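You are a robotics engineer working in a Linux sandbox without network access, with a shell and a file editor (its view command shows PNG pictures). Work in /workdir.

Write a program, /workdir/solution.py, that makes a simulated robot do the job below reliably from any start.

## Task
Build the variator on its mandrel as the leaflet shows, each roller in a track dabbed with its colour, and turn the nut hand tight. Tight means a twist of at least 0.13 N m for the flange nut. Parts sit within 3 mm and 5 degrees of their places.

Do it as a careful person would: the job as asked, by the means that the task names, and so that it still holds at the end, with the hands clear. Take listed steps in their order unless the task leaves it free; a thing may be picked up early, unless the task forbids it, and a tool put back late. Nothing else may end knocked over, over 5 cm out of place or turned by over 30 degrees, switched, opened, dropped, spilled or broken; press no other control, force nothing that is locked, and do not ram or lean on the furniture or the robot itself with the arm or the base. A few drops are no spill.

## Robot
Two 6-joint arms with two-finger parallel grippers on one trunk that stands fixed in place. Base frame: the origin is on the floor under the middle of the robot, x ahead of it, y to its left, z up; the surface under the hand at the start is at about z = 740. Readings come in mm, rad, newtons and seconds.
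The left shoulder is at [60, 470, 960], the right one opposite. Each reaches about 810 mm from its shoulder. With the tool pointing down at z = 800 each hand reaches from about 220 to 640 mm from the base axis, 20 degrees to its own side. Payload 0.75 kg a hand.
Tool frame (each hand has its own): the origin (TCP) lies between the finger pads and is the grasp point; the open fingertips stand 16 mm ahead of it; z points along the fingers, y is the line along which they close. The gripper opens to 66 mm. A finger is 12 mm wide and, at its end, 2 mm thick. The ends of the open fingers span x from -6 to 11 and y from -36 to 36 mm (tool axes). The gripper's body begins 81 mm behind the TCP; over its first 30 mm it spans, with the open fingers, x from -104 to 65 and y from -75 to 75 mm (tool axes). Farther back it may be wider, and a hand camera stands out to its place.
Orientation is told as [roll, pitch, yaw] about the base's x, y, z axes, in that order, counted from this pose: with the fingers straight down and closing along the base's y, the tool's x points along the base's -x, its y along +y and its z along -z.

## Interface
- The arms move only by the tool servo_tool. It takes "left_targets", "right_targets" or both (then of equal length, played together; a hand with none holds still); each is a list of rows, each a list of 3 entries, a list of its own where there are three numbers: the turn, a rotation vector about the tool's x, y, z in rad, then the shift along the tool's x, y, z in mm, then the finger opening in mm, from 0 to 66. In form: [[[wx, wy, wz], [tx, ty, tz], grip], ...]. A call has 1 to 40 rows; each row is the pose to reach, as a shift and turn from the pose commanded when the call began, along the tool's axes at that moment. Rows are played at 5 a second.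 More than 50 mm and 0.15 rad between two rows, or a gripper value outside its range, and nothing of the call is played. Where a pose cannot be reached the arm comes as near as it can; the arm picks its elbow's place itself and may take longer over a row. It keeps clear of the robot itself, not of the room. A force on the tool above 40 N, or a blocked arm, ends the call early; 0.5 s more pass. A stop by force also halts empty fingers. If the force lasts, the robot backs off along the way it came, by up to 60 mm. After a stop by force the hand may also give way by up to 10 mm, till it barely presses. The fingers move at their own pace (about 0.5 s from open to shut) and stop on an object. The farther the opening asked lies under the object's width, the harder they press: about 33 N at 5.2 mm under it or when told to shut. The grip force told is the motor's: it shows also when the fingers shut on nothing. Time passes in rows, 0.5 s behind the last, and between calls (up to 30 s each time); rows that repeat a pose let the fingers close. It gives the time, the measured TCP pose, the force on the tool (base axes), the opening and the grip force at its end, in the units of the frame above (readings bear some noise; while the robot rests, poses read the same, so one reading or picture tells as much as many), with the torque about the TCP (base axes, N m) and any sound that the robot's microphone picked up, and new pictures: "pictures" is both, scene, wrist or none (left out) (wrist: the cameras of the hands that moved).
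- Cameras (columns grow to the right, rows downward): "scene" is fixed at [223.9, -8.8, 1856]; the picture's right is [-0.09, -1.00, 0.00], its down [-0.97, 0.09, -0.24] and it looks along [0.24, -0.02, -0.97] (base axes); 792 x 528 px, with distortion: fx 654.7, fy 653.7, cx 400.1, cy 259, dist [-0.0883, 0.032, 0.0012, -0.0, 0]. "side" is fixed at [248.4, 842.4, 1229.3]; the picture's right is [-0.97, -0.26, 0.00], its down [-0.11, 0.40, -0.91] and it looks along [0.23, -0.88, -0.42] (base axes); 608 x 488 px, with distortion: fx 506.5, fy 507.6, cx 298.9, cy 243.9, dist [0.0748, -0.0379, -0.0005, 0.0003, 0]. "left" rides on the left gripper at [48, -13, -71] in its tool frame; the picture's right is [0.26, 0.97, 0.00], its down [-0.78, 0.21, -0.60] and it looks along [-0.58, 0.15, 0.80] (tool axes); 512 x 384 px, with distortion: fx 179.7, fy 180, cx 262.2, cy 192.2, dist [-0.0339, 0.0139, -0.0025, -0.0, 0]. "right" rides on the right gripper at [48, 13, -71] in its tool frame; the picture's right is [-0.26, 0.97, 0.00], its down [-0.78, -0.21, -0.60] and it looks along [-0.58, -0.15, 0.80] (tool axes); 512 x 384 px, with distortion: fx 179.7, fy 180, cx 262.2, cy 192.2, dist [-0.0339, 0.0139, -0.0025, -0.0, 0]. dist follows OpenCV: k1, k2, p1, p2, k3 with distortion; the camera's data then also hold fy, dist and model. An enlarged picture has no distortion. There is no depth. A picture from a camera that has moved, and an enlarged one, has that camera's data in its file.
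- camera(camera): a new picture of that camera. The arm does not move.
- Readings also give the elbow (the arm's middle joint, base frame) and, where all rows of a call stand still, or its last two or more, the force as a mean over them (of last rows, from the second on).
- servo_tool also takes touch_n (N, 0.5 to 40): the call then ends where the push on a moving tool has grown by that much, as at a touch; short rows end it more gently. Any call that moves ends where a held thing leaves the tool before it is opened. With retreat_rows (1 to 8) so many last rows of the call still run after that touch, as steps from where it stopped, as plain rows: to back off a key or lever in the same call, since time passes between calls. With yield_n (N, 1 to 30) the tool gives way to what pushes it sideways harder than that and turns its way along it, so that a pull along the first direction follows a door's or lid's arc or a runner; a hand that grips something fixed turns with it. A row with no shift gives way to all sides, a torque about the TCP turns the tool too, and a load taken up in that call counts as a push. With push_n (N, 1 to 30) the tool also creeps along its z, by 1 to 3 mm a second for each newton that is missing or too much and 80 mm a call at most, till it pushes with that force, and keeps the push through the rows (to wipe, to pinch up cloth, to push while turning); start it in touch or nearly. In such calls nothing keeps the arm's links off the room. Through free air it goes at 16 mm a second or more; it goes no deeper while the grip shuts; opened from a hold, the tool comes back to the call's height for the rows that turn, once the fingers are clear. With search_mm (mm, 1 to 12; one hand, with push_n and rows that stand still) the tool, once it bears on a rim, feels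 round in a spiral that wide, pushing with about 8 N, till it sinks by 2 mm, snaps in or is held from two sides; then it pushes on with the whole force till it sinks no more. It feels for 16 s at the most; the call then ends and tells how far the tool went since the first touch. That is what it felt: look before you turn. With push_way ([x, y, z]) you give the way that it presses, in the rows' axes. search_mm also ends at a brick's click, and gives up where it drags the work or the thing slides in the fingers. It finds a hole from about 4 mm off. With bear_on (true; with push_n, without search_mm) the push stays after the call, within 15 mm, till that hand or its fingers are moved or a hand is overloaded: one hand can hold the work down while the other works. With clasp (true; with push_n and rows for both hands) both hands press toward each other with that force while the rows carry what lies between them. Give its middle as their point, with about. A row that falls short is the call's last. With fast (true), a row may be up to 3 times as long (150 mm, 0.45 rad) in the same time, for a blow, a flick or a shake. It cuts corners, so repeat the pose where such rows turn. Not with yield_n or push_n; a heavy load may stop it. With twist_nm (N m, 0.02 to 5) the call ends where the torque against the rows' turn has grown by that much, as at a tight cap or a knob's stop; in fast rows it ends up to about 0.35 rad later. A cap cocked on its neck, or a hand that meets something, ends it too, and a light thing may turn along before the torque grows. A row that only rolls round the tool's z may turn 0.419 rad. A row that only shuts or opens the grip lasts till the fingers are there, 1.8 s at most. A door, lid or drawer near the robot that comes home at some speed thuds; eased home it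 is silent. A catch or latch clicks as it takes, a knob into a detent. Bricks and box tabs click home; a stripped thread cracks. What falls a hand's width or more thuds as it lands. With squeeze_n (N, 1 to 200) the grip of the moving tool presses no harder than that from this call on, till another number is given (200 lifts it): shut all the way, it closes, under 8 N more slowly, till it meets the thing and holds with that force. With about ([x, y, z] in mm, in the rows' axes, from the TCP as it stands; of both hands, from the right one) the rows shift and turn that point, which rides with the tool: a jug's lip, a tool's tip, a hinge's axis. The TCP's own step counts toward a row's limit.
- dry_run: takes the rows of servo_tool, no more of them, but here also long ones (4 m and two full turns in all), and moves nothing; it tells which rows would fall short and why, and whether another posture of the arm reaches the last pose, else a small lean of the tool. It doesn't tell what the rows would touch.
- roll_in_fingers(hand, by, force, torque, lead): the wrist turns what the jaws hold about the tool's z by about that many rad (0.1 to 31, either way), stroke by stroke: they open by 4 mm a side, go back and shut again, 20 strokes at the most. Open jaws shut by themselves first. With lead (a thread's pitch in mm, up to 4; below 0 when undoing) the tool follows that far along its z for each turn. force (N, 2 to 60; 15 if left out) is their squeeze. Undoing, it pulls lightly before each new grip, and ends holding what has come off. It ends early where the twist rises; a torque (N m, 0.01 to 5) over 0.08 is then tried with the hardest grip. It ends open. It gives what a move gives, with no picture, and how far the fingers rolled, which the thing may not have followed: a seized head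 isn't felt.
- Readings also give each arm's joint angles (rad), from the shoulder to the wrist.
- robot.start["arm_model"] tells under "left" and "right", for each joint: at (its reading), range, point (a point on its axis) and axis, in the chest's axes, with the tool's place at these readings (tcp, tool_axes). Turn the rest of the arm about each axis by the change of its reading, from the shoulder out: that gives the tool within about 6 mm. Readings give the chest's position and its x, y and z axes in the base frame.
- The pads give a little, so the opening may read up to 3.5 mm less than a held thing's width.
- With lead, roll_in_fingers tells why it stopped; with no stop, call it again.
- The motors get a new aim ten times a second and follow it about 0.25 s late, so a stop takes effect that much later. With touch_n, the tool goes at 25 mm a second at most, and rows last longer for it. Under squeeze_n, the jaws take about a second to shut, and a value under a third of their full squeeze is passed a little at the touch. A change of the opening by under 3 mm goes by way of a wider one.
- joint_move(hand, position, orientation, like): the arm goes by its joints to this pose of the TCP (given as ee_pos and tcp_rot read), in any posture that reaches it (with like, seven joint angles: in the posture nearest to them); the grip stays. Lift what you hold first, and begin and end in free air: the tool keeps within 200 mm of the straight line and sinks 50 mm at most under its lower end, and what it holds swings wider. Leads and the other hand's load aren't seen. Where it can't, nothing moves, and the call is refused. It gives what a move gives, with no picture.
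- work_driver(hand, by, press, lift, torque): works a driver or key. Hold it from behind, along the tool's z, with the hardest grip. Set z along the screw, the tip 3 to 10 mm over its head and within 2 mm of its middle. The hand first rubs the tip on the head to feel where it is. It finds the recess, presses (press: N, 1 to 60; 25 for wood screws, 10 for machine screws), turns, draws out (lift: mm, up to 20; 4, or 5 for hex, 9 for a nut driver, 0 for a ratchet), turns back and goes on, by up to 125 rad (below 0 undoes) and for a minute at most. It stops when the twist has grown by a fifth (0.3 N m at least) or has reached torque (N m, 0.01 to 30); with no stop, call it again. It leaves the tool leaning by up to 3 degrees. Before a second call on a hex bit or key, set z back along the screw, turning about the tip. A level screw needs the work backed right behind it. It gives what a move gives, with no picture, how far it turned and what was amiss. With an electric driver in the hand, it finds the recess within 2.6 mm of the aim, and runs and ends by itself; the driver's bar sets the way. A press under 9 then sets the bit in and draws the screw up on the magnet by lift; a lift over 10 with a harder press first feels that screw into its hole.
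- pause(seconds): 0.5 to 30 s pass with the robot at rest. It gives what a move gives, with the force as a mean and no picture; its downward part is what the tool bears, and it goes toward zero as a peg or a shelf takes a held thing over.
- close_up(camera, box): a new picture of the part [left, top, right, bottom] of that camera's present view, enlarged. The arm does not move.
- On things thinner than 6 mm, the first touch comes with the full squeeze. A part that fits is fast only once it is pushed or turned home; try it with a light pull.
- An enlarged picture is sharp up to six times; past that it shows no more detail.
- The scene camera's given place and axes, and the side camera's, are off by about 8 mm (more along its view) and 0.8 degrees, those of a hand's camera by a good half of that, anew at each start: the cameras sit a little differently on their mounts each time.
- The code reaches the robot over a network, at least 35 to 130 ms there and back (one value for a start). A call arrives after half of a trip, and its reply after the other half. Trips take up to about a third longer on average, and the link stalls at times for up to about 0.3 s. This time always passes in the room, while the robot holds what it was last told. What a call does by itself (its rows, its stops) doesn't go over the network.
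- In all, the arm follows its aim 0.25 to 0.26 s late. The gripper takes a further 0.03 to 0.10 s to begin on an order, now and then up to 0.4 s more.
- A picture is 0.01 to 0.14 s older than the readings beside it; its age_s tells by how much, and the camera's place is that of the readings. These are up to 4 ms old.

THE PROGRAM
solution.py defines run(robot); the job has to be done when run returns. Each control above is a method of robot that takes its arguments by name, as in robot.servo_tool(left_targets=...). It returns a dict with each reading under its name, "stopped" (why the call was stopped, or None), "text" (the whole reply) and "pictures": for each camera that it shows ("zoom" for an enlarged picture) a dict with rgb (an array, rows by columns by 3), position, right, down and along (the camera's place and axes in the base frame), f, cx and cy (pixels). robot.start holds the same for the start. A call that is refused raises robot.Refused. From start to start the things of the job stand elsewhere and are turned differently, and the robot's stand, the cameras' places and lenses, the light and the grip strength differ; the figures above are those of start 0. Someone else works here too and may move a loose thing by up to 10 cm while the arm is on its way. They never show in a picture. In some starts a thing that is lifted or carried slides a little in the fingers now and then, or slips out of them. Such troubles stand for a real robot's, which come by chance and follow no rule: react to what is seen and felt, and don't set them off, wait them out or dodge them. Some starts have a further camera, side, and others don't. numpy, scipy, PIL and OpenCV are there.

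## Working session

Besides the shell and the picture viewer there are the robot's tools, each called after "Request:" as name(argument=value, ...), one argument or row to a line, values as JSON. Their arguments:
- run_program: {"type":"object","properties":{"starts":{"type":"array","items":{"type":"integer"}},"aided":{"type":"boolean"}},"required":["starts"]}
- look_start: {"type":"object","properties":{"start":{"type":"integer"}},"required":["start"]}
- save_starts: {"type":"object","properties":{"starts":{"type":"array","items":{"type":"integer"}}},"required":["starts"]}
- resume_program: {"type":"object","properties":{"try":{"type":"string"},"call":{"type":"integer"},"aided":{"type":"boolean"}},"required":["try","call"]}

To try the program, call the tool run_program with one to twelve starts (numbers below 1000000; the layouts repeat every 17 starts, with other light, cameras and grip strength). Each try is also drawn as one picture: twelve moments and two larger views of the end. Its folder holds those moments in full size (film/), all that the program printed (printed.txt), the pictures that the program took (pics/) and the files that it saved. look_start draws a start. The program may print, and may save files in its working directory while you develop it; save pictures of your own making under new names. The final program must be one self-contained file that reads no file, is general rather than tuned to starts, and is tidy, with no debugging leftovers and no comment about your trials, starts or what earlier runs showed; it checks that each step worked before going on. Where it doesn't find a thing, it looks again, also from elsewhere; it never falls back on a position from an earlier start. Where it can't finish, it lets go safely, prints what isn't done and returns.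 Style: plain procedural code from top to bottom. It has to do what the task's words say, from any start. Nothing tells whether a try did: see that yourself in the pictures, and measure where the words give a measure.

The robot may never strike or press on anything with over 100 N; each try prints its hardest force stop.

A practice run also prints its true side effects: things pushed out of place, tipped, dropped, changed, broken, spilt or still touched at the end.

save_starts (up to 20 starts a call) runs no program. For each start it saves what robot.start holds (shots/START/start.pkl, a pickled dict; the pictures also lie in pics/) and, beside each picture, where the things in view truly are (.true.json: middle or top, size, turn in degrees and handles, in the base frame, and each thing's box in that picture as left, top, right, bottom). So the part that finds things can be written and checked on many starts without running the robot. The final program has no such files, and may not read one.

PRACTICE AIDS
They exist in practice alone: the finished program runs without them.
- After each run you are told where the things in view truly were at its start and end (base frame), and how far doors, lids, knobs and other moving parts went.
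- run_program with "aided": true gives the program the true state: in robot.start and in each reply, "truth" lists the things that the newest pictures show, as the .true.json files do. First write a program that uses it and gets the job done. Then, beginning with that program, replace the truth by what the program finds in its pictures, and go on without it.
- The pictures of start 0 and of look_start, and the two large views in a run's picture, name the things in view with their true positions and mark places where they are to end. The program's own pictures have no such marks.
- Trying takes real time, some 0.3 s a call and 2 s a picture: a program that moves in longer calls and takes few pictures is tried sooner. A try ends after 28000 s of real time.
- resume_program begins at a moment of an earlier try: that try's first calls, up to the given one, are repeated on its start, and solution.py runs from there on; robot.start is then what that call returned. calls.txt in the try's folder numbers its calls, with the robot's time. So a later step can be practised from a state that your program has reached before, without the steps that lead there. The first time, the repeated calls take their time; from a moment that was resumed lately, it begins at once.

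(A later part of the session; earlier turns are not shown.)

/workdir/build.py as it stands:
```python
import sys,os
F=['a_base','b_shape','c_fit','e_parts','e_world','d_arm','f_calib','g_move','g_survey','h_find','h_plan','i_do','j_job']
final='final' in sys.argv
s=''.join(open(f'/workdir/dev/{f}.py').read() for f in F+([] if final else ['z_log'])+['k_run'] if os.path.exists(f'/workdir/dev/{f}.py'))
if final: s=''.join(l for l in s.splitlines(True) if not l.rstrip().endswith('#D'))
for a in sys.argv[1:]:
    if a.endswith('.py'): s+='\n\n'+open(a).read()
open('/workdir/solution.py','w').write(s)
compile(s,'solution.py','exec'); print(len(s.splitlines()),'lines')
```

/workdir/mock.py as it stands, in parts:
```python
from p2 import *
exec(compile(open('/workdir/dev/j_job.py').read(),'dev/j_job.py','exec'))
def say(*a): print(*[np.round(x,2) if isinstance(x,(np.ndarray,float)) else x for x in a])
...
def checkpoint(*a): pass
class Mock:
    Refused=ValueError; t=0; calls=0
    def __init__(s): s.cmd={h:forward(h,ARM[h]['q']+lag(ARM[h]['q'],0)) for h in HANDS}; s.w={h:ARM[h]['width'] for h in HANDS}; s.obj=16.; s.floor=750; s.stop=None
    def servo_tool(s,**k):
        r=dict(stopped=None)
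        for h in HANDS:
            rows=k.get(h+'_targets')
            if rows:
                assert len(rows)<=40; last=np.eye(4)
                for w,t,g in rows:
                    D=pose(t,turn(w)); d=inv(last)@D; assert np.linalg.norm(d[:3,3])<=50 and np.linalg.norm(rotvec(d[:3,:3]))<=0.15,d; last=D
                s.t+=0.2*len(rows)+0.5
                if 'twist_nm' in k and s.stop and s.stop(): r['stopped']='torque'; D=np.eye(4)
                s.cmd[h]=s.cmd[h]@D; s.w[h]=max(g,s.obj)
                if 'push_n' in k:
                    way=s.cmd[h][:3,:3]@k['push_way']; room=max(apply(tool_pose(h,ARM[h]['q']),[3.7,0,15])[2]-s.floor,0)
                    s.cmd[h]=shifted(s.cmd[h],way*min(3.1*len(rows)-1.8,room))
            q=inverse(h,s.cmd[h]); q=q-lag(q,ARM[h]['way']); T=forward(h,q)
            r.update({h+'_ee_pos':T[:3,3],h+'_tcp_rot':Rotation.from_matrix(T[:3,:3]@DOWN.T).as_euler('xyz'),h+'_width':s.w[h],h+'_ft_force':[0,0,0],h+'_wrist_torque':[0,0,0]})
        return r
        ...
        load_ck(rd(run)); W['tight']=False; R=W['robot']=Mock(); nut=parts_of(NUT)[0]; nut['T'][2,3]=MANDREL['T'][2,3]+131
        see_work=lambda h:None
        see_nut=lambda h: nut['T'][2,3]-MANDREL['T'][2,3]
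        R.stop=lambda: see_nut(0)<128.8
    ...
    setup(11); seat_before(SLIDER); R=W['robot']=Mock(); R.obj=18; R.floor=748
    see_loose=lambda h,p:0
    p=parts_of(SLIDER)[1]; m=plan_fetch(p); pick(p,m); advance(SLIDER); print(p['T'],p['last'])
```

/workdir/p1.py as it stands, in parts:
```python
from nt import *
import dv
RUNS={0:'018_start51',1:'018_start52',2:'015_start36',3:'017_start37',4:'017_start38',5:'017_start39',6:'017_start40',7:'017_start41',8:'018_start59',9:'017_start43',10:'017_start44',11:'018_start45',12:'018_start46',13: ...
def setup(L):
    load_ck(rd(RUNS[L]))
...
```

```bash
cd /workdir && cat dev/h_plan.py dev/h_find.py
```

```text
# ---------------------------------------------------------------- choosing grips, and stops on the way

LEG = 10.0
EYE = np.array([48.0, 0.0, -71.0])
COLUMN = np.array([0, 3, 7, 12, 18, 26, 36, 48, 62, 78, 95])


def column(T, rise):
    return shifted(T, np.append(COLUMN[COLUMN < rise], rise)[:, None] * UP)


def rate_grips(states, holds, floors, rise):
    """The cost for each hand, pose of a part and grip; infinite out of reach or where the hand would meet the floor."""
    T = states[:, None] @ np.array([g["G"] for g in holds])
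    corners = np.array([[(x, y, z) for x, z, half in ((-1.3, 15.2, 2), (8.7, 15.2, 2), (62, -66, 0), (-99, -97, 0), (0, -77, 76))
                         for y in (-half - g["width"] / 2 * (z > 0), half + g["width"] / 2 * (z > 0))] for g in holds])
    ok = (T[..., 2, 2] < -0.45) & (np.einsum("snj,nkj->snk", T[..., 2, :3], corners).min(2) + T[..., 2, 3] > floors[:, None])
    cost = np.full((2,) + ok.shape, np.inf)
    for i, h in enumerate(HANDS):
        cost[i][ok] = np.maximum(strain(h, T[ok]), strain(h, shifted(T[ok], rise * UP)))
    return cost


def room_to_take(part, lying, T, grip):
    """What it costs to take a part that lies so at the tool pose T, and how wide the fingers can open for it."""
    around = others(part)
    if clearance(T, hand_points(grip["width"]), around) > 0:
        for margin, cost in ((6, 0), (4, 0.5), (2.2, 1.5)):
            points, poses = hand_points(grip["width"] + 2 * margin), column(T, 40)
            if clearance(poses, points, around + [(part["shape"], lying)]) > 0:
                loose = [(p["shape"], p["T"]) for p in PARTS if p is not part and p["T"] is not None and not p["seated"]]
                return cost + 2 * (clearance(poses, points, loose, floor=False) < 2), grip["width"] + 2 * margin
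    return np.inf, None


def room_to_leave(part, T, grip, rise):
    """What it costs to let go of a part at the tool pose T, how far above it that has to be, and how wide the fingers can open."""
    around = others(part)
    for margin, cost in ((4, 0), (1.7, 0.6)):
        points = np.vstack([hand_points(grip["width"]), hand_points(grip["width"] + 2 * margin)[:-len(BODY)]])
        lift = next((z for z in range(6) if clearance(shifted(T, z * UP), points, around) > 0), None)
        if lift is not None and clearance(column(shifted(T, lift * UP), rise), points, around) > 0:
            blind = hidden(MANDREL["shape"], apply(inv(MANDREL["T"]) @ T, grip["pad"][None]), apply(inv(MANDREL["T"]) @ T, EYE), -5)[0]
            return cost + 0.3 * lift + 3 * (blind and is_any(part["kind"], ROLLER, SLIDER)), dict(lift=lift, release=grip["width"] + 2 * margin)
    return np.inf, {}


def free_spots(part):
    """Places spread over the table where a part can be put down between two grips."""
    x, y = (a.ravel() for a in np.meshgrid(np.arange(290, 620, 15.0), np.arange(-390, 440, 15.0)))
    X, size = np.stack([x, y, 0 * x], 1), part["shape"]["radius"]
    X[:, 2] = ground(X)
    u = project(MAP, X)[0].round().astype(int)
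    room = np.minimum(gaps(X + 4 * UP, others(part, *BOARDS.values()), 90, floor=False), W["table"][u[:, 1], u[:, 0]] - 8)
    for h, board in BOARDS.items():
        Y = apply(inv(board["T"]), X)[:, :2]
        edge = np.abs((np.abs(Y) - [140, 110]).max(1))
        room = np.minimum(room, np.min([edge + 10] + [np.hypot(*(Y - (x, y)).T) - r + 8 for x, y, r, _ in PEGS[h]], 0))
    spots = []
    for anchor in ((360, 0), (460, 0), (400, 170), (400, -170), (430, 330), (430, -330)):
        merit = np.minimum(room - size, 55) - 0.3 * np.hypot(x - anchor[0], y - anchor[1]) - 8 * (X[:, 2] > TABLE)
        k = np.where(room > size + 12, merit, -np.inf).argmax()
        if room[k] > size + 12 and all(np.linalg.norm(X[k] - s) > 45 for s in spots):
            spots.append(X[k])
    return spots


def stops_for(part):
    """The poses in which a part may lie on the way, those in which it may be let go, and which of the first each of the second leads to."""
    k, m = part["kind"], part["shape"]
    lying, let_go, leads, costs = [], [], [], []
    yaws = pose(R=rz(np.radians(np.arange(0, 360, 30 if len(k["rests"]) > 1 else 120))))
    for X in free_spots(part):
        for n, (R, _) in enumerate(k["rests"]):
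            tips = [turn(a * axis) for a in k["tips"] * (n == 0) if a for axis in np.vstack([np.eye(3)[:2], -np.eye(3)[:2]])]
            poses = [pose(X) @ yaws @ pose(-X) @ resting(m, tip @ R, X) for tip in [LEVEL] + tips]
            leads += [len(yaws) * len(lying) + np.arange(len(yaws))] * len(poses)
            costs += [np.full(len(yaws), 2 * (n > 0) + 5 * np.linalg.norm(rotvec(tip))) for tip in [LEVEL] + tips]
            lying.append(poses[0])
            let_go += poses
    return [np.concatenate(a) if a else None for a in (lying, let_go, leads, costs)]


def rise_over(k):
    """How far above its seat a part hovers before it is lowered."""
    return 22 + k["mouth"] - k["seat"] if is_any(k, ROLLER, SLIDER) else 156 - k["seat"]


def plan(part, goals, held=None):
    """The best way to bring a part to one of the goals; gives its first leg, with the cost of the whole.

    held: the hand and the grip, if the part is in one already."""
    direct = cheapest_way(part, goals, held, False)
    return direct if direct["cost"] < 2 * LEG else min(direct, cheapest_way(part, goals, held, True), key=lambda way: way["cost"])


def cheapest_way(part, goals, held, with_stops):
    k = part["kind"]
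    holds = k["grips"] + ([held[1]] if held else [])
    goals = (np.array(goals)[:, None] @ k["same"]).reshape(-1, 4, 4)
    starts, ends, leads, costs = part["T"][None], goals, np.zeros(0, int), np.zeros(0)
    take = rate_grips(starts, holds, np.array([TABLE]), 40)
    leave = rate_grips(goals, holds, np.full(len(goals), TABLE), rise_over(k))
    if with_stops:
        lying, let_go, leads, costs = stops_for(part)
        if lying is None:
            return dict(cost=np.inf)
        take = np.concatenate([take, rate_grips(lying, holds, ground(lying[:, :3, 3]), 40)], 1)
        leave = np.concatenate([leave, rate_grips(let_go, holds, ground(let_go[:, :3, 3]) - 3, 40)], 1)
        starts, ends = np.concatenate([starts, lying]), np.concatenate([goals, let_go])
    take += LEG + np.array([g["cost"] for g in holds])
    if held:
        take[:, 0], take[:, :, -1] = np.inf, np.inf
        take[HANDS.index(held[0]), 0, -1] = LEG
    G, checked = np.array([g["G"] for g in holds]), {}
    for _ in range(600):
        worth = np.r_[np.zeros(len(goals)), np.full(len(leads), np.inf)]
        for _ in range(4 if with_stops else 1):
            onward = (leave + worth[:, None]).min(1)
            value = (take + onward[:, None]).min((0, 2))
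            used, worth = worth, np.r_[worth[:len(goals)], value[1 + leads] + costs]
        if not np.isfinite(value[0]):
            break
        legs, s, changed = [], 0, False
        while not changed and len(legs) < 5:
            i, g = np.unravel_index((take[:, s] + onward).argmin(), onward.shape)
            e = (leave[i, :, g] + used).argmin()
            if ("take", s, g) not in checked:
                cost, checked["take", s, g] = (0, None) if held and s == 0 else room_to_take(part, starts[s], starts[s] @ G[g], holds[g])
                take[:, s, g] += cost
                changed |= cost > 0
            if ("leave", e, g) not in checked:
                T = ends[e] @ G[g]
                cost, how = room_to_leave(part, T, holds[g], rise_over(k) if e < len(goals) else 40)
                alike = [(e, g)] if e >= len(goals) else np.argwhere(np.abs((goals[:, None, :3] @ G[:, :, 2:]) - T[:3, 2:]).max((2, 3)) < 0.01)
                for e2, g2 in alike:
                    if ("leave", e2, g2) not in checked and holds[g2]["width"] == holds[g]["width"] and abs((ends[e2] @ G[g2])[:3, 1] @ T[:3, 1]) > 0.999:
                        checked["leave", e2, g2] = how
                        leave[:, e2, g2] += cost
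                changed |= cost > 0
            legs.append(dict(checked["leave", e, g], hand=HANDS[i], grip=holds[g], opening=checked["take", s, g], to=ends[e], home=e < len(goals)))
            if e < len(goals):
                break
            s = 1 + leads[e - len(goals)]
        if not changed:
            return dict(legs[0], cost=value[0], legs=legs)
    return dict(cost=np.inf)


def plan_fetch(part):
    """A rough grip from any side, just to bring a part that no proper grip can take into the open."""
    holds, X = [], apply(part["T"], part["shape"]["X"])
    X = X[X[:, 2] > X[:, 2].max() - 9]
    for R in rz(np.radians(np.arange(0, 360, 5))):
        across = X @ R[:, 1]
        a, b = (X[across * side > (across * side).max() - 0.7].mean(0) for side in (-1, 1))
        if np.ptp(across) < 50:
            cost = 0.5 * np.linalg.norm(np.cross(b - a, R[:, 1]))
            holds += grips(np.ptp(across), (a + b) / 2, 3, TILTS, R, cost=cost)
            holds += grips(np.ptp(across), (a + b) / 2 + UP, 1.5, (40, 44, 47, 49, 51, 53, 55), R, cost=cost + 3)
    holds = [dict(g, G=inv(part["T"]) @ g["G"], rough=True) for g in holds]
    best = dict(cost=np.inf)
    if holds:
        costs = rate_grips(part["T"][None], holds, np.array([TABLE]), 40)[:, 0] + [g["cost"] for g in holds]
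        for i, g in zip(*np.unravel_index(np.argsort(costs, None), costs.shape)):
            if costs[i, g] >= best["cost"]:
                break
            cost, opening = room_to_take(part, part["T"], part["T"] @ holds[g]["G"], holds[g])
            if costs[i, g] + cost < best["cost"]:
                best = dict(cost=costs[i, g] + cost, hand=HANDS[i], grip=holds[g], opening=opening, part=part)
    return best


def goals_for(part):
    """Where on the mandrel a part may go now."""
    k, M = part["kind"], MANDREL["T"]
    if not is_any(k, ROLLER, PLATE, SLIDER):
        return [M @ pose([0, 0, k["seat"]], rz(a)) for a in np.radians(np.arange(0, 120, 15) if k is PULLEY else [0])]
    face = parts_of(PULLEY)[0]
    axis = pose(np.append(face["T"][:2, 3], M[2, 3]), rz(yaw_of(face["T"])))
    if k is PLATE:
        return [pose(M[:3, 3] + k["seat"] * UP, axis[:3, :3])]
    if k is ROLLER:
        places = [axis @ pose(R=rz(a)) @ pose([31.2, 0, k["seat"]], ALONG_Y) for a, dab in zip(TRACKS, face["dabs"]) if dab == part["colour"]]
    else:
        places = [axis @ pose(R=rz(n * THIRD)) @ pose([44, 0, k["seat"]]) for n in range(3)]
    return [T for T in places if all(np.linalg.norm(T[:3, 3] - p["T"][:3, 3]) > 15 for p in parts_of(k) if p["seated"])]


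def yaw_of(T):
    return np.arctan2(T[1, 0], T[0, 0])


def about_shaft(angle):
    return pose(MANDREL["T"][:3, 3]) @ pose(R=rz(angle)) @ pose(-MANDREL["T"][:3, 3])


def turning_parts():
    return [p for p in PARTS if p["seated"] and is_any(p["kind"], PULLEY, ROLLER, PLATE, SLIDER)]


def spin_model(angle):
    for p in turning_parts():
        p["T"] = about_shaft(angle) @ p["T"]


def next_move(k):
    """The best thing to do for the parts of a kind that are not yet seated: a leg for one of them, or a turn of the pulley first."""
    waiting = sorted((p for p in parts_of(k) if not p["seated"] and p["T"] is not None), key=lambda p: -np.linalg.norm(p["T"][:2, 3] - MANDREL["T"][:2, 3]))
    if k is ROLLER:
        waiting = list({p["colour"]: p for p in waiting}.values())
    options = [dict(plan(p, goals_for(p)), part=p) for p in waiting if goals_for(p)]
    best = min(options, key=lambda o: o["cost"], default=dict(cost=np.inf))
    if is_any(k, ROLLER, SLIDER) and best["cost"] > 2 * LEG:
        centre = MANDREL["T"][:3, 3]
        for h in HANDS:
            facing = np.arctan2(*(SHOULDER[h] - centre)[1::-1])
            angle, _ = min(((wrap(facing - np.arctan2(*(T[:3, 3] - centre)[1::-1])), n) for n, p in enumerate(waiting) for T in goals_for(p)), key=lambda a: abs(a[0]))
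            if abs(angle) > 0.1 and np.linalg.norm((SHOULDER[h] - centre)[:2]) < 740:
                spin_model(angle)
                cost = min(plan(p, goals_for(p))["cost"] for p in waiting if goals_for(p)) + 0.6 * LEG
                spin_model(-angle)
                if cost < best["cost"]:
                    best = dict(cost=cost, turn=angle)
    return best if best["cost"] < np.inf else min(map(plan_fetch, waiting), key=lambda way: way["cost"])


def plan_stroke(part, holds, angle, hands=HANDS):
    """A grip with which a hand can turn a part on the shaft by as much of the angle as possible."""
    angles = np.linspace(0, angle, int(abs(angle) / 0.085) + 2)
    arcs = (about_shaft(angles) @ part["T"])[:, None] @ np.array([g["G"] for g in holds])
    options = []
    for h in hands:
        cost = np.maximum(strain(h, arcs), strain(h, shifted(arcs, 35 * UP)))
        count = np.isfinite(np.cumsum(cost, 0)).sum(0)
        options += [(cost[:n, g].mean() - 12 * abs(angles[n - 1]) + 2 * is_parked(h), h, g, n) for g, n in enumerate(count) if n > 1]
    still = others(part, *turning_parts()) if part["kind"] is not NUT else others(part)
    for _, h, g, n in sorted(options)[:300]:
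        cost, opening = room_to_take(part, part["T"], arcs[0, g], holds[g])
        if cost < np.inf and clearance(arcs[:n, g], hand_points(opening), still) > 0:
            return dict(hand=h, grip=holds[g], opening=opening, angle=angles[n - 1])
    raise Setback("no way to turn the " + part["kind"]["name"])


# ---------------------------------------------------------------- finding the parts

def colour_of(v, m, T):
    """The colour of what a view shows within a shape's outline."""
    middle, eye = apply(T, m["middle"]), v["T"][:3, 3]
    grid = np.stack(np.meshgrid(*[np.linspace(-1, 1, 26)] * 2), -1).reshape(-1, 2) * m["radius"]
    across = np.linalg.svd((middle - eye)[None])[2][1:]
    X = middle + grid @ across
    X = X[hidden(m, apply(inv(T), eye + 2 * (X - eye)), apply(inv(T), eye), 0.6)]
    X = X[in_sight(v, X, [])]
    return np.median(sample(v, project(v, X)[0][None])[0], 0) if len(X) else np.zeros(3)


def views_of(views, X, radius, most=2):
    """The views that show the surroundings of a point, the steepest first."""
    ring = X + radius * np.array([(0, 0, 0), (1, 0, 0), (0, 1, 0), (-1, 0, 0), (0, -1, 0)])
    rated = [(in_sight(v, ring, []).mean() * 3 + unit(v["T"][:3, 3] - X)[2], k) for k, v in enumerate(views)]
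    return [views[k] for rating, k in sorted(rated, reverse=True)[:most] if rating > 1.8]


def table_mask(chart):
    """Which cells of the map belong to the table top."""
    mat = (np.linalg.norm(tint(chart["rgb"] / 64) - mat_tint(chart), axis=2) < 0.17) & chart["covered"]
    count, labels, stats, _ = cv2.connectedComponentsWithStats(cv2.morphologyEx(mat.astype(np.uint8), cv2.MORPH_OPEN, np.ones((5, 5))))
    points = [np.argwhere(labels == k)[:, ::-1] for k in range(1, count) if stats[k, 4] > 0.15 * stats[1:, 4].max()]
    points += [project(MAP, apply(b["T"], b["shape"]["hull"]))[0] for b in BOARDS.values()]
    return cv2.fillConvexPoly(np.zeros(mat.shape, np.uint8), cv2.convexHull(np.vstack(points).astype(np.int32)), 1)


def unexplained(chart):
    """How much each cell of the map looks like a small thing that is not known yet."""
    logs = np.log(chart["rgb"].astype(np.float32) / 64 + 25)
    gx, gy = cv2.Sobel(logs, -1, 1, 0), cv2.Sobel(logs, -1, 0, 1)
    free = cv2.erode(table_mask(chart) * chart["covered"], np.ones((7, 7)))
    behind = apply(inv(LEAFLET["T"]), chart["points"])
    free[(behind[..., 0] > 20) & (np.abs(behind[..., 1]) < 209 + 0.7 * behind[..., 0])] = 0
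    for m, T in others(*BOARDS.values()):
        X = apply(T, m["hull"])
        hull = cv2.convexHull(project(MAP, X)[0].round().astype(np.int32))
        cv2.polylines(cv2.fillConvexPoly(free, hull, 0), [hull], True, 0, int(3 + 0.12 * min(X[:, 2].max() - TABLE, 70)))
    for h, board in BOARDS.items():
        for x, y, r, z in PEGS[h] + [(x * side, y, 4, 9) for x in range(116, 141, 6) for side in (-1, 1) for y in (-110, 110)]:
            cv2.circle(free, tuple(project(MAP, apply(board["T"], [x, y, 9]))[0].round().astype(int).tolist()), int(r / 2 + z / 10 + 1), 0, -1)
    xx, yy, xy = (cv2.GaussianBlur((a * b).sum(2) * free, (0, 0), 3.5) for a, b in ((gx, gx), (gy, gy), (gx, gy)))
    return np.sqrt(np.maximum((xx + yy) / 2 - np.hypot((xx - yy) / 2, xy), 0)) * free


def rest_guesses(k, X):
    """The ways in which a kind of part may lie at a spot."""
    stands = [BOARDS[h]["T"] @ home for h in HANDS for kept, home in STANDS[h] if kept is k]
    return ([resting(k["shape"], rz(np.radians(yaw)) @ R, X) for R, yaws in k["rests"] for yaw in yaws]
            + [T @ pose(R=rz(np.radians(yaw))) for T in stands if np.linalg.norm((T[:3, 3] - X)[:2]) < 30 for yaw in k["rests"][0][1][:4]])


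def pixels_per_mm(v, T):
    return v["f"] / np.linalg.norm(v["T"][:3, 3] - T[:3, 3])


def best_fit(views, m, starts, solids, belief, expected=None, share=0.65):
    """Fits a shape from each of the starts; gives the best score and pose. It scores less if not that share of it is in sight."""
    sigmas = np.clip(np.array([1.3, 0.9, 0.55, 0.3, 0.15, 0.15]) * pixels_per_mm(views[0], starts[0]), [3, 2, 1.5, 1.2, 1, 1], 10)
    fits = [fit(views, m, T, belief, solids, sigmas, expected) for T in starts]
    open_view = dict(T=views[0]["T"], f=1, c=9, size=99, fingers=[])
    full = [share * len(seen_edges(open_view, m, f[0])[0]) for f in fits]
    return max(((score * min(1, count / max(n, 20)), T) for (T, score, count, _), n in zip(fits, full)), key=lambda f: f[0])


def match(views, k, guesses, reach, solids):
    """The best of the guesses about a part, each slid up to reach mm and fitted: (score, pose)."""
    views = [without_edges_of(v, solids) for v in views]
    v, m = views[0], k["shape"]
    shrink = int(np.clip(round(pixels_per_mm(v, guesses[0]) * (1.6 if k["leans"] else 0.6)), 1, 6))
    found = search(v, m, guesses, reach, solids, shrink)
    if k["leans"]:
        tipped = [L for _, T in found[:3] for a in (0.5, 1.1) for L in leaning(T, a * k["leans"], apply(T, m["middle"]), 6)[1:]]
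        tipped = [resting(m, L[:3, :3], apply(L, m["middle"])) for L in tipped]
        found = sorted(found + search(v, m, tipped, 12, solids, shrink), key=lambda f: -f[0])
    sides = {}
    for T in [T for _, T in found] or guesses[:1]:
        sides.setdefault(tuple(T[2, :3].round()), []).append(T)
    fits = [(*best_fit(views, m, starts[:n], solids, spread(5, 0.08, 0.1, 15)), starts) for starts, n in zip(sides.values(), (5, 3, 2))]
    # A nut on its head shows only circles, and these also fit one that stands upright.
    *firm, starts = max(fits, key=lambda f: f[0] - 0.15 * (k is NUT and f[1][2, 2] < -0.9))
    loose = best_fit(views, m, [firm[1]] + starts[:3], solids, spread(5, 4, 8, 15))
    score, T = loose if loose[0] > firm[0] + (0 if k["leans"] else 0.15 if k is ROLLER else 0.07) else firm
    X, middle = apply(T, m["hull"]), apply(T, m["middle"])
    sunk, sight = max(0, (ground(middle[None])[0] - X[:, 2]).max()) * (not k["leans"]), v["T"][:3, 3] - middle
    T = shifted(T, sight * sunk / sight[2])
    return score * (1 - np.mean(gaps(apply(T, m["X"]), solids, floor=False) < -1.5)) ** 2, T


def read_colour(rgb):
    """Blue or yellow."""
    return "blue" if rgb[2] > rgb[0] else "yellow"


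def adopt(k, T, v):
    """Takes a fitted pose as that of a missing part of its kind."""
    colour = read_colour(colour_of(v, k["shape"], T)) if k is ROLLER else None
    missing = [p for p in parts_of(k) if p["T"] is None]
    part = next((p for p in missing if p["colour"] == colour), missing[0])
    part.update(T=T, colour=colour)


def missing_kinds():
    return [k for k in KINDS if any(p["T"] is None for p in parts_of(k))]


def examine(X, radius, kinds):
    """Takes a close look at a spot, and notes the missing part that lies there; a doubtful match has to hold from a second side."""
    size, earlier = max(k["shape"]["radius"] for k in kinds), []
    if all(viewpoint(h, X, 150 + size, 830)[1] is None for h in HANDS):
        return
    v = look(go_to_see(X, 150 + size, earlier), X, radius + size + 5)
    results = [(*match([v], k, rest_guesses(k, X), radius + 0.4 * k["shape"]["radius"], others()), k) for k in kinds]
    score, T, k = max(results, key=lambda r: r[0])
    note("examine " + k["name"], v, [(k["shape"], T)], [r[0] for r in results], X=X, kinds=[k["name"] for k in kinds], radius=radius)  #D
    if 0.5 < score < 0.7:
        X = apply(T, k["shape"]["middle"])
        second = look(go_to_see(X, 130 + size, earlier), X, k["shape"]["radius"] + 15)
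        score, T = match([second, v], k, [T] + rest_guesses(k, X), 8, others())
        note("examine2 " + k["name"], second, [(k["shape"], T)], score)  #D
    if score > 0.55:
        adopt(k, T, v)


def check_stands(views):
    for h in HANDS:
        for k, home in STANDS[h]:
            T = BOARDS[h]["T"] @ home
            if not is_any(k, *missing_kinds()) or any(p["T"] is not None and np.linalg.norm(p["T"][:3, 3] - T[:3, 3]) < 10 for p in PARTS):
                continue
            near = views_of(views, T[:3, 3], 20)
            score, T = best_fit(near, k["shape"], [T @ pose(R=rz(np.radians(a))) for a in k["rests"][0][1][:4]], others(), spread(1.5, 0.08, 0.1, 2))
            note("stand " + k["name"], None, [], score)  #D
            if score > 0.42:
                adopt(k, T, near[0])
            elif is_any(k, *missing_kinds()):
                examine(T[:3, 3], 8, [k])


def find_parts(views, chart, most=20):
    """Looks closely at whatever the map shows that could be a missing part."""
    for k in [k for k in missing_kinds() if k["leans"]]:
        spots, rated = peaks(cv2.GaussianBlur(unexplained(chart), (0, 0), 13), 100, 2), []
        spots += [search(chart, k["shape"], [pose([500, y, TABLE + 5], rz(a)) for a in np.radians(range(0, 120, 15))], 230)[0][1][:3, 3]
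                  for y in (380, 100, -180, -400)]
        for X in spots:
            near = views_of(views, X + 20 * UP, 50)
            if near and all(np.linalg.norm(X - T[:3, 3]) > 8 for _, T in rated):
                rated.append(match(near, k, rest_guesses(k, X), 30, others()))
        rated.sort(key=lambda r: -r[0])
        note("map " + k["name"], None, [], rated[0][0])  #D
        if rated[0][0] > 0.56:
            adopt(k, rated[0][1], views_of(views, rated[0][1][:3, 3], 50)[0])
        for X in [rated[0][1][:3, 3]] + spots:
            if is_any(k, *missing_kinds()):
                examine(X, 30, [k])
    unseen = np.ones(chart["covered"].shape, np.uint8)
    note("map", chart, [], 0)  #D
    while most > 0 and any(not k["leans"] for k in missing_kinds()):
        spots = peaks(unexplained(chart) * unseen, 30, min(most, sum(p["T"] is None for p in PARTS)))
        most -= max(len(spots), 1)
        for X in sorted(spots, key=lambda X: X[1] * (1 if is_parked("left") else -1)):
            cv2.circle(unseen, tuple(project(MAP, X)[0].round().astype(int).tolist()), 10, 0, -1)
            kinds = [k for k in missing_kinds() if not k["leans"]]
            if kinds and gaps(X[None], [(p["shape"], p["T"]) for p in PARTS if p["T"] is not None])[0] > 2:
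                examine(X, 20, kinds)


def survey():
    views = overview()
    learn_arms(map_of(views))
    chart = find_boards(views)
    W["table"] = cv2.distanceTransform(table_mask(chart), cv2.DIST_L2, 3) * 2
    check_stands(views)
    find_parts(views, chart)
```

```bash
cd /workdir && python3 - <<'E'
s=open('mock.py').read()
s=s.replace("exec(compile(open('/workdir/dev/j_job.py').read(),'dev/j_job.py','exec'))","import dv\nexec(compile(open('/workdir/dev/j_job.py').read(),'dev/j_job.py','exec'),dv.__dict__)\nfrom dv import tighten,advance")
s=s.replace("class Mock:","dv.say=say; dv.note=note; dv.checkpoint=checkpoint\nclass Mock:")
s=s.replace("see_work=lambda","dv.see_work=lambda").replace("see_nut=lambda","dv.see_nut=see_nut=lambda").replace("see_loose=lambda","dv.see_loose=lambda")
open('mock.py','w').write(s)
E
timeout 500 python3 mock.py 2>&1 | tail -120
```

```text
TIGHTEN left -101.81 [ 0.69  0.05 -0.72]
  settled [0.21 0.06 0.01] [0 0 0]
  closed 16.0 [0.21 0.06 0.01]
  turned [-40.   -61.81] None [0, 0, 0] [0, 0, 0] 16.0
  closed 16.0 [ 0.04 -0.04  0.23]
  turned [-41.81 -60.  ] None [0, 0, 0] [0, 0, 0] 16.0
  closed 16.0 [ 0.04 -0.04  0.23]
  turned [-41.81 -60.  ] None [0, 0, 0] [0, 0, 0] 16.0
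  closed 16.0 [ 0.04 -0.04  0.23]
  turned [-41.81 -60.  ] None [0, 0, 0] [0, 0, 0] 16.0
  closed 16.0 [ 0.04 -0.04  0.23]
  turned [-41.81 -45.84] None [0, 0, 0] [0, 0, 0] 16.0
  closed 16.0 [-0.  0. -0.]
  turned [-27.65 -45.84] None [0, 0, 0] [0, 0, 0] 16.0
  closed 16.0 [-0.  0. -0.]
  turned [-13.48 -88.33] None [0, 0, 0] [0, 0, 0] 16.0
  closed 16.0 [ 0.04 -0.04  0.23]
  turned [-41.81 -45.84] None [0, 0, 0] [0, 0, 0] 16.0
  closed 16.0 [-0.  0. -0.]
  turned [-27.65 -45.84] None [0, 0, 0] [0, 0, 0] 16.0
  closed 16.0 [-0.  0. -0.]
  turned [-13.48 -88.33] None [0, 0, 0] [0, 0, 0] 16.0
  closed 16.0 [ 0.04 -0.04  0.23]
  turned [-41.81  -0.23] torque [0, 0, 0] [0, 0, 0] 16.0
  settled [ 0.03 -0.02 -0.05] [0 0 0]
  closed 16.0 [ 0.03 -0.02 -0.05]
  turned [-42.04   0.19] torque [0, 0, 0] [0, 0, 0] 16.0
True 126.99999999999994
TIGHTEN left -189.08 [ 0.  0. -1.]
  settled [ 0.02 -0.03  0.01] [0 0 0]
  closed 16.0 [ 0.02 -0.03  0.01]
  turned [ -20.   -169.07] None [0, 0, 0] [0, 0, 0] 16.0
  closed 16.0 [-0.01 -0.   -0.  ]
  turned [  -9.07 -180.  ] None [0, 0, 0] [0, 0, 0] 16.0
  closed 16.0 [-0.01 -0.   -0.  ]
  turned [  -9.07 -165.84] None [0, 0, 0] [0, 0, 0] 16.0
  closed 16.0 [-0. -0. -0.]
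  turned [ -54.91 -105.84] None [0, 0, 0] [0, 0, 0] 16.0
  closed 16.0 [-0. -0. -0.]
  turned [-40.75   0.95] torque [0, 0, 0] [0, 0, 0] 16.0
  settled [ 0.02 -0.05  0.03] [0 0 0]
  closed 16.0 [ 0.02 -0.05  0.03]
  turned [-39.8    0.95] torque [0, 0, 0] [0, 0, 0] 16.0
True 74.00000000000001
  crept to [-1.87 -3.63 19.02] force [0 0 0]
None [355.2   31.79 769.97] 0.044328704
  settled [ 0.03  0.03 -0.  ] [0 0 0]
  closed 18 for 18.08
PUT nylon slider right None inf None None
  crept to [-0.17 -0.07 22.72] force [0 0 0]
  crept to [-0.23 -0.09 12.11] force [0 0 0]
  crept to [-0.23 -0.09 10.19] force [0 0 0]
None [427.42 -42.42 746.61]
```

```bash
cd /workdir && python3 build.py && (nohup sh -c 'for i in $(seq 1 200); do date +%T; free -m | sed -n 2p; sleep 30; done' > mem.log 2>&1 &)
```

```text
2192 lines
```

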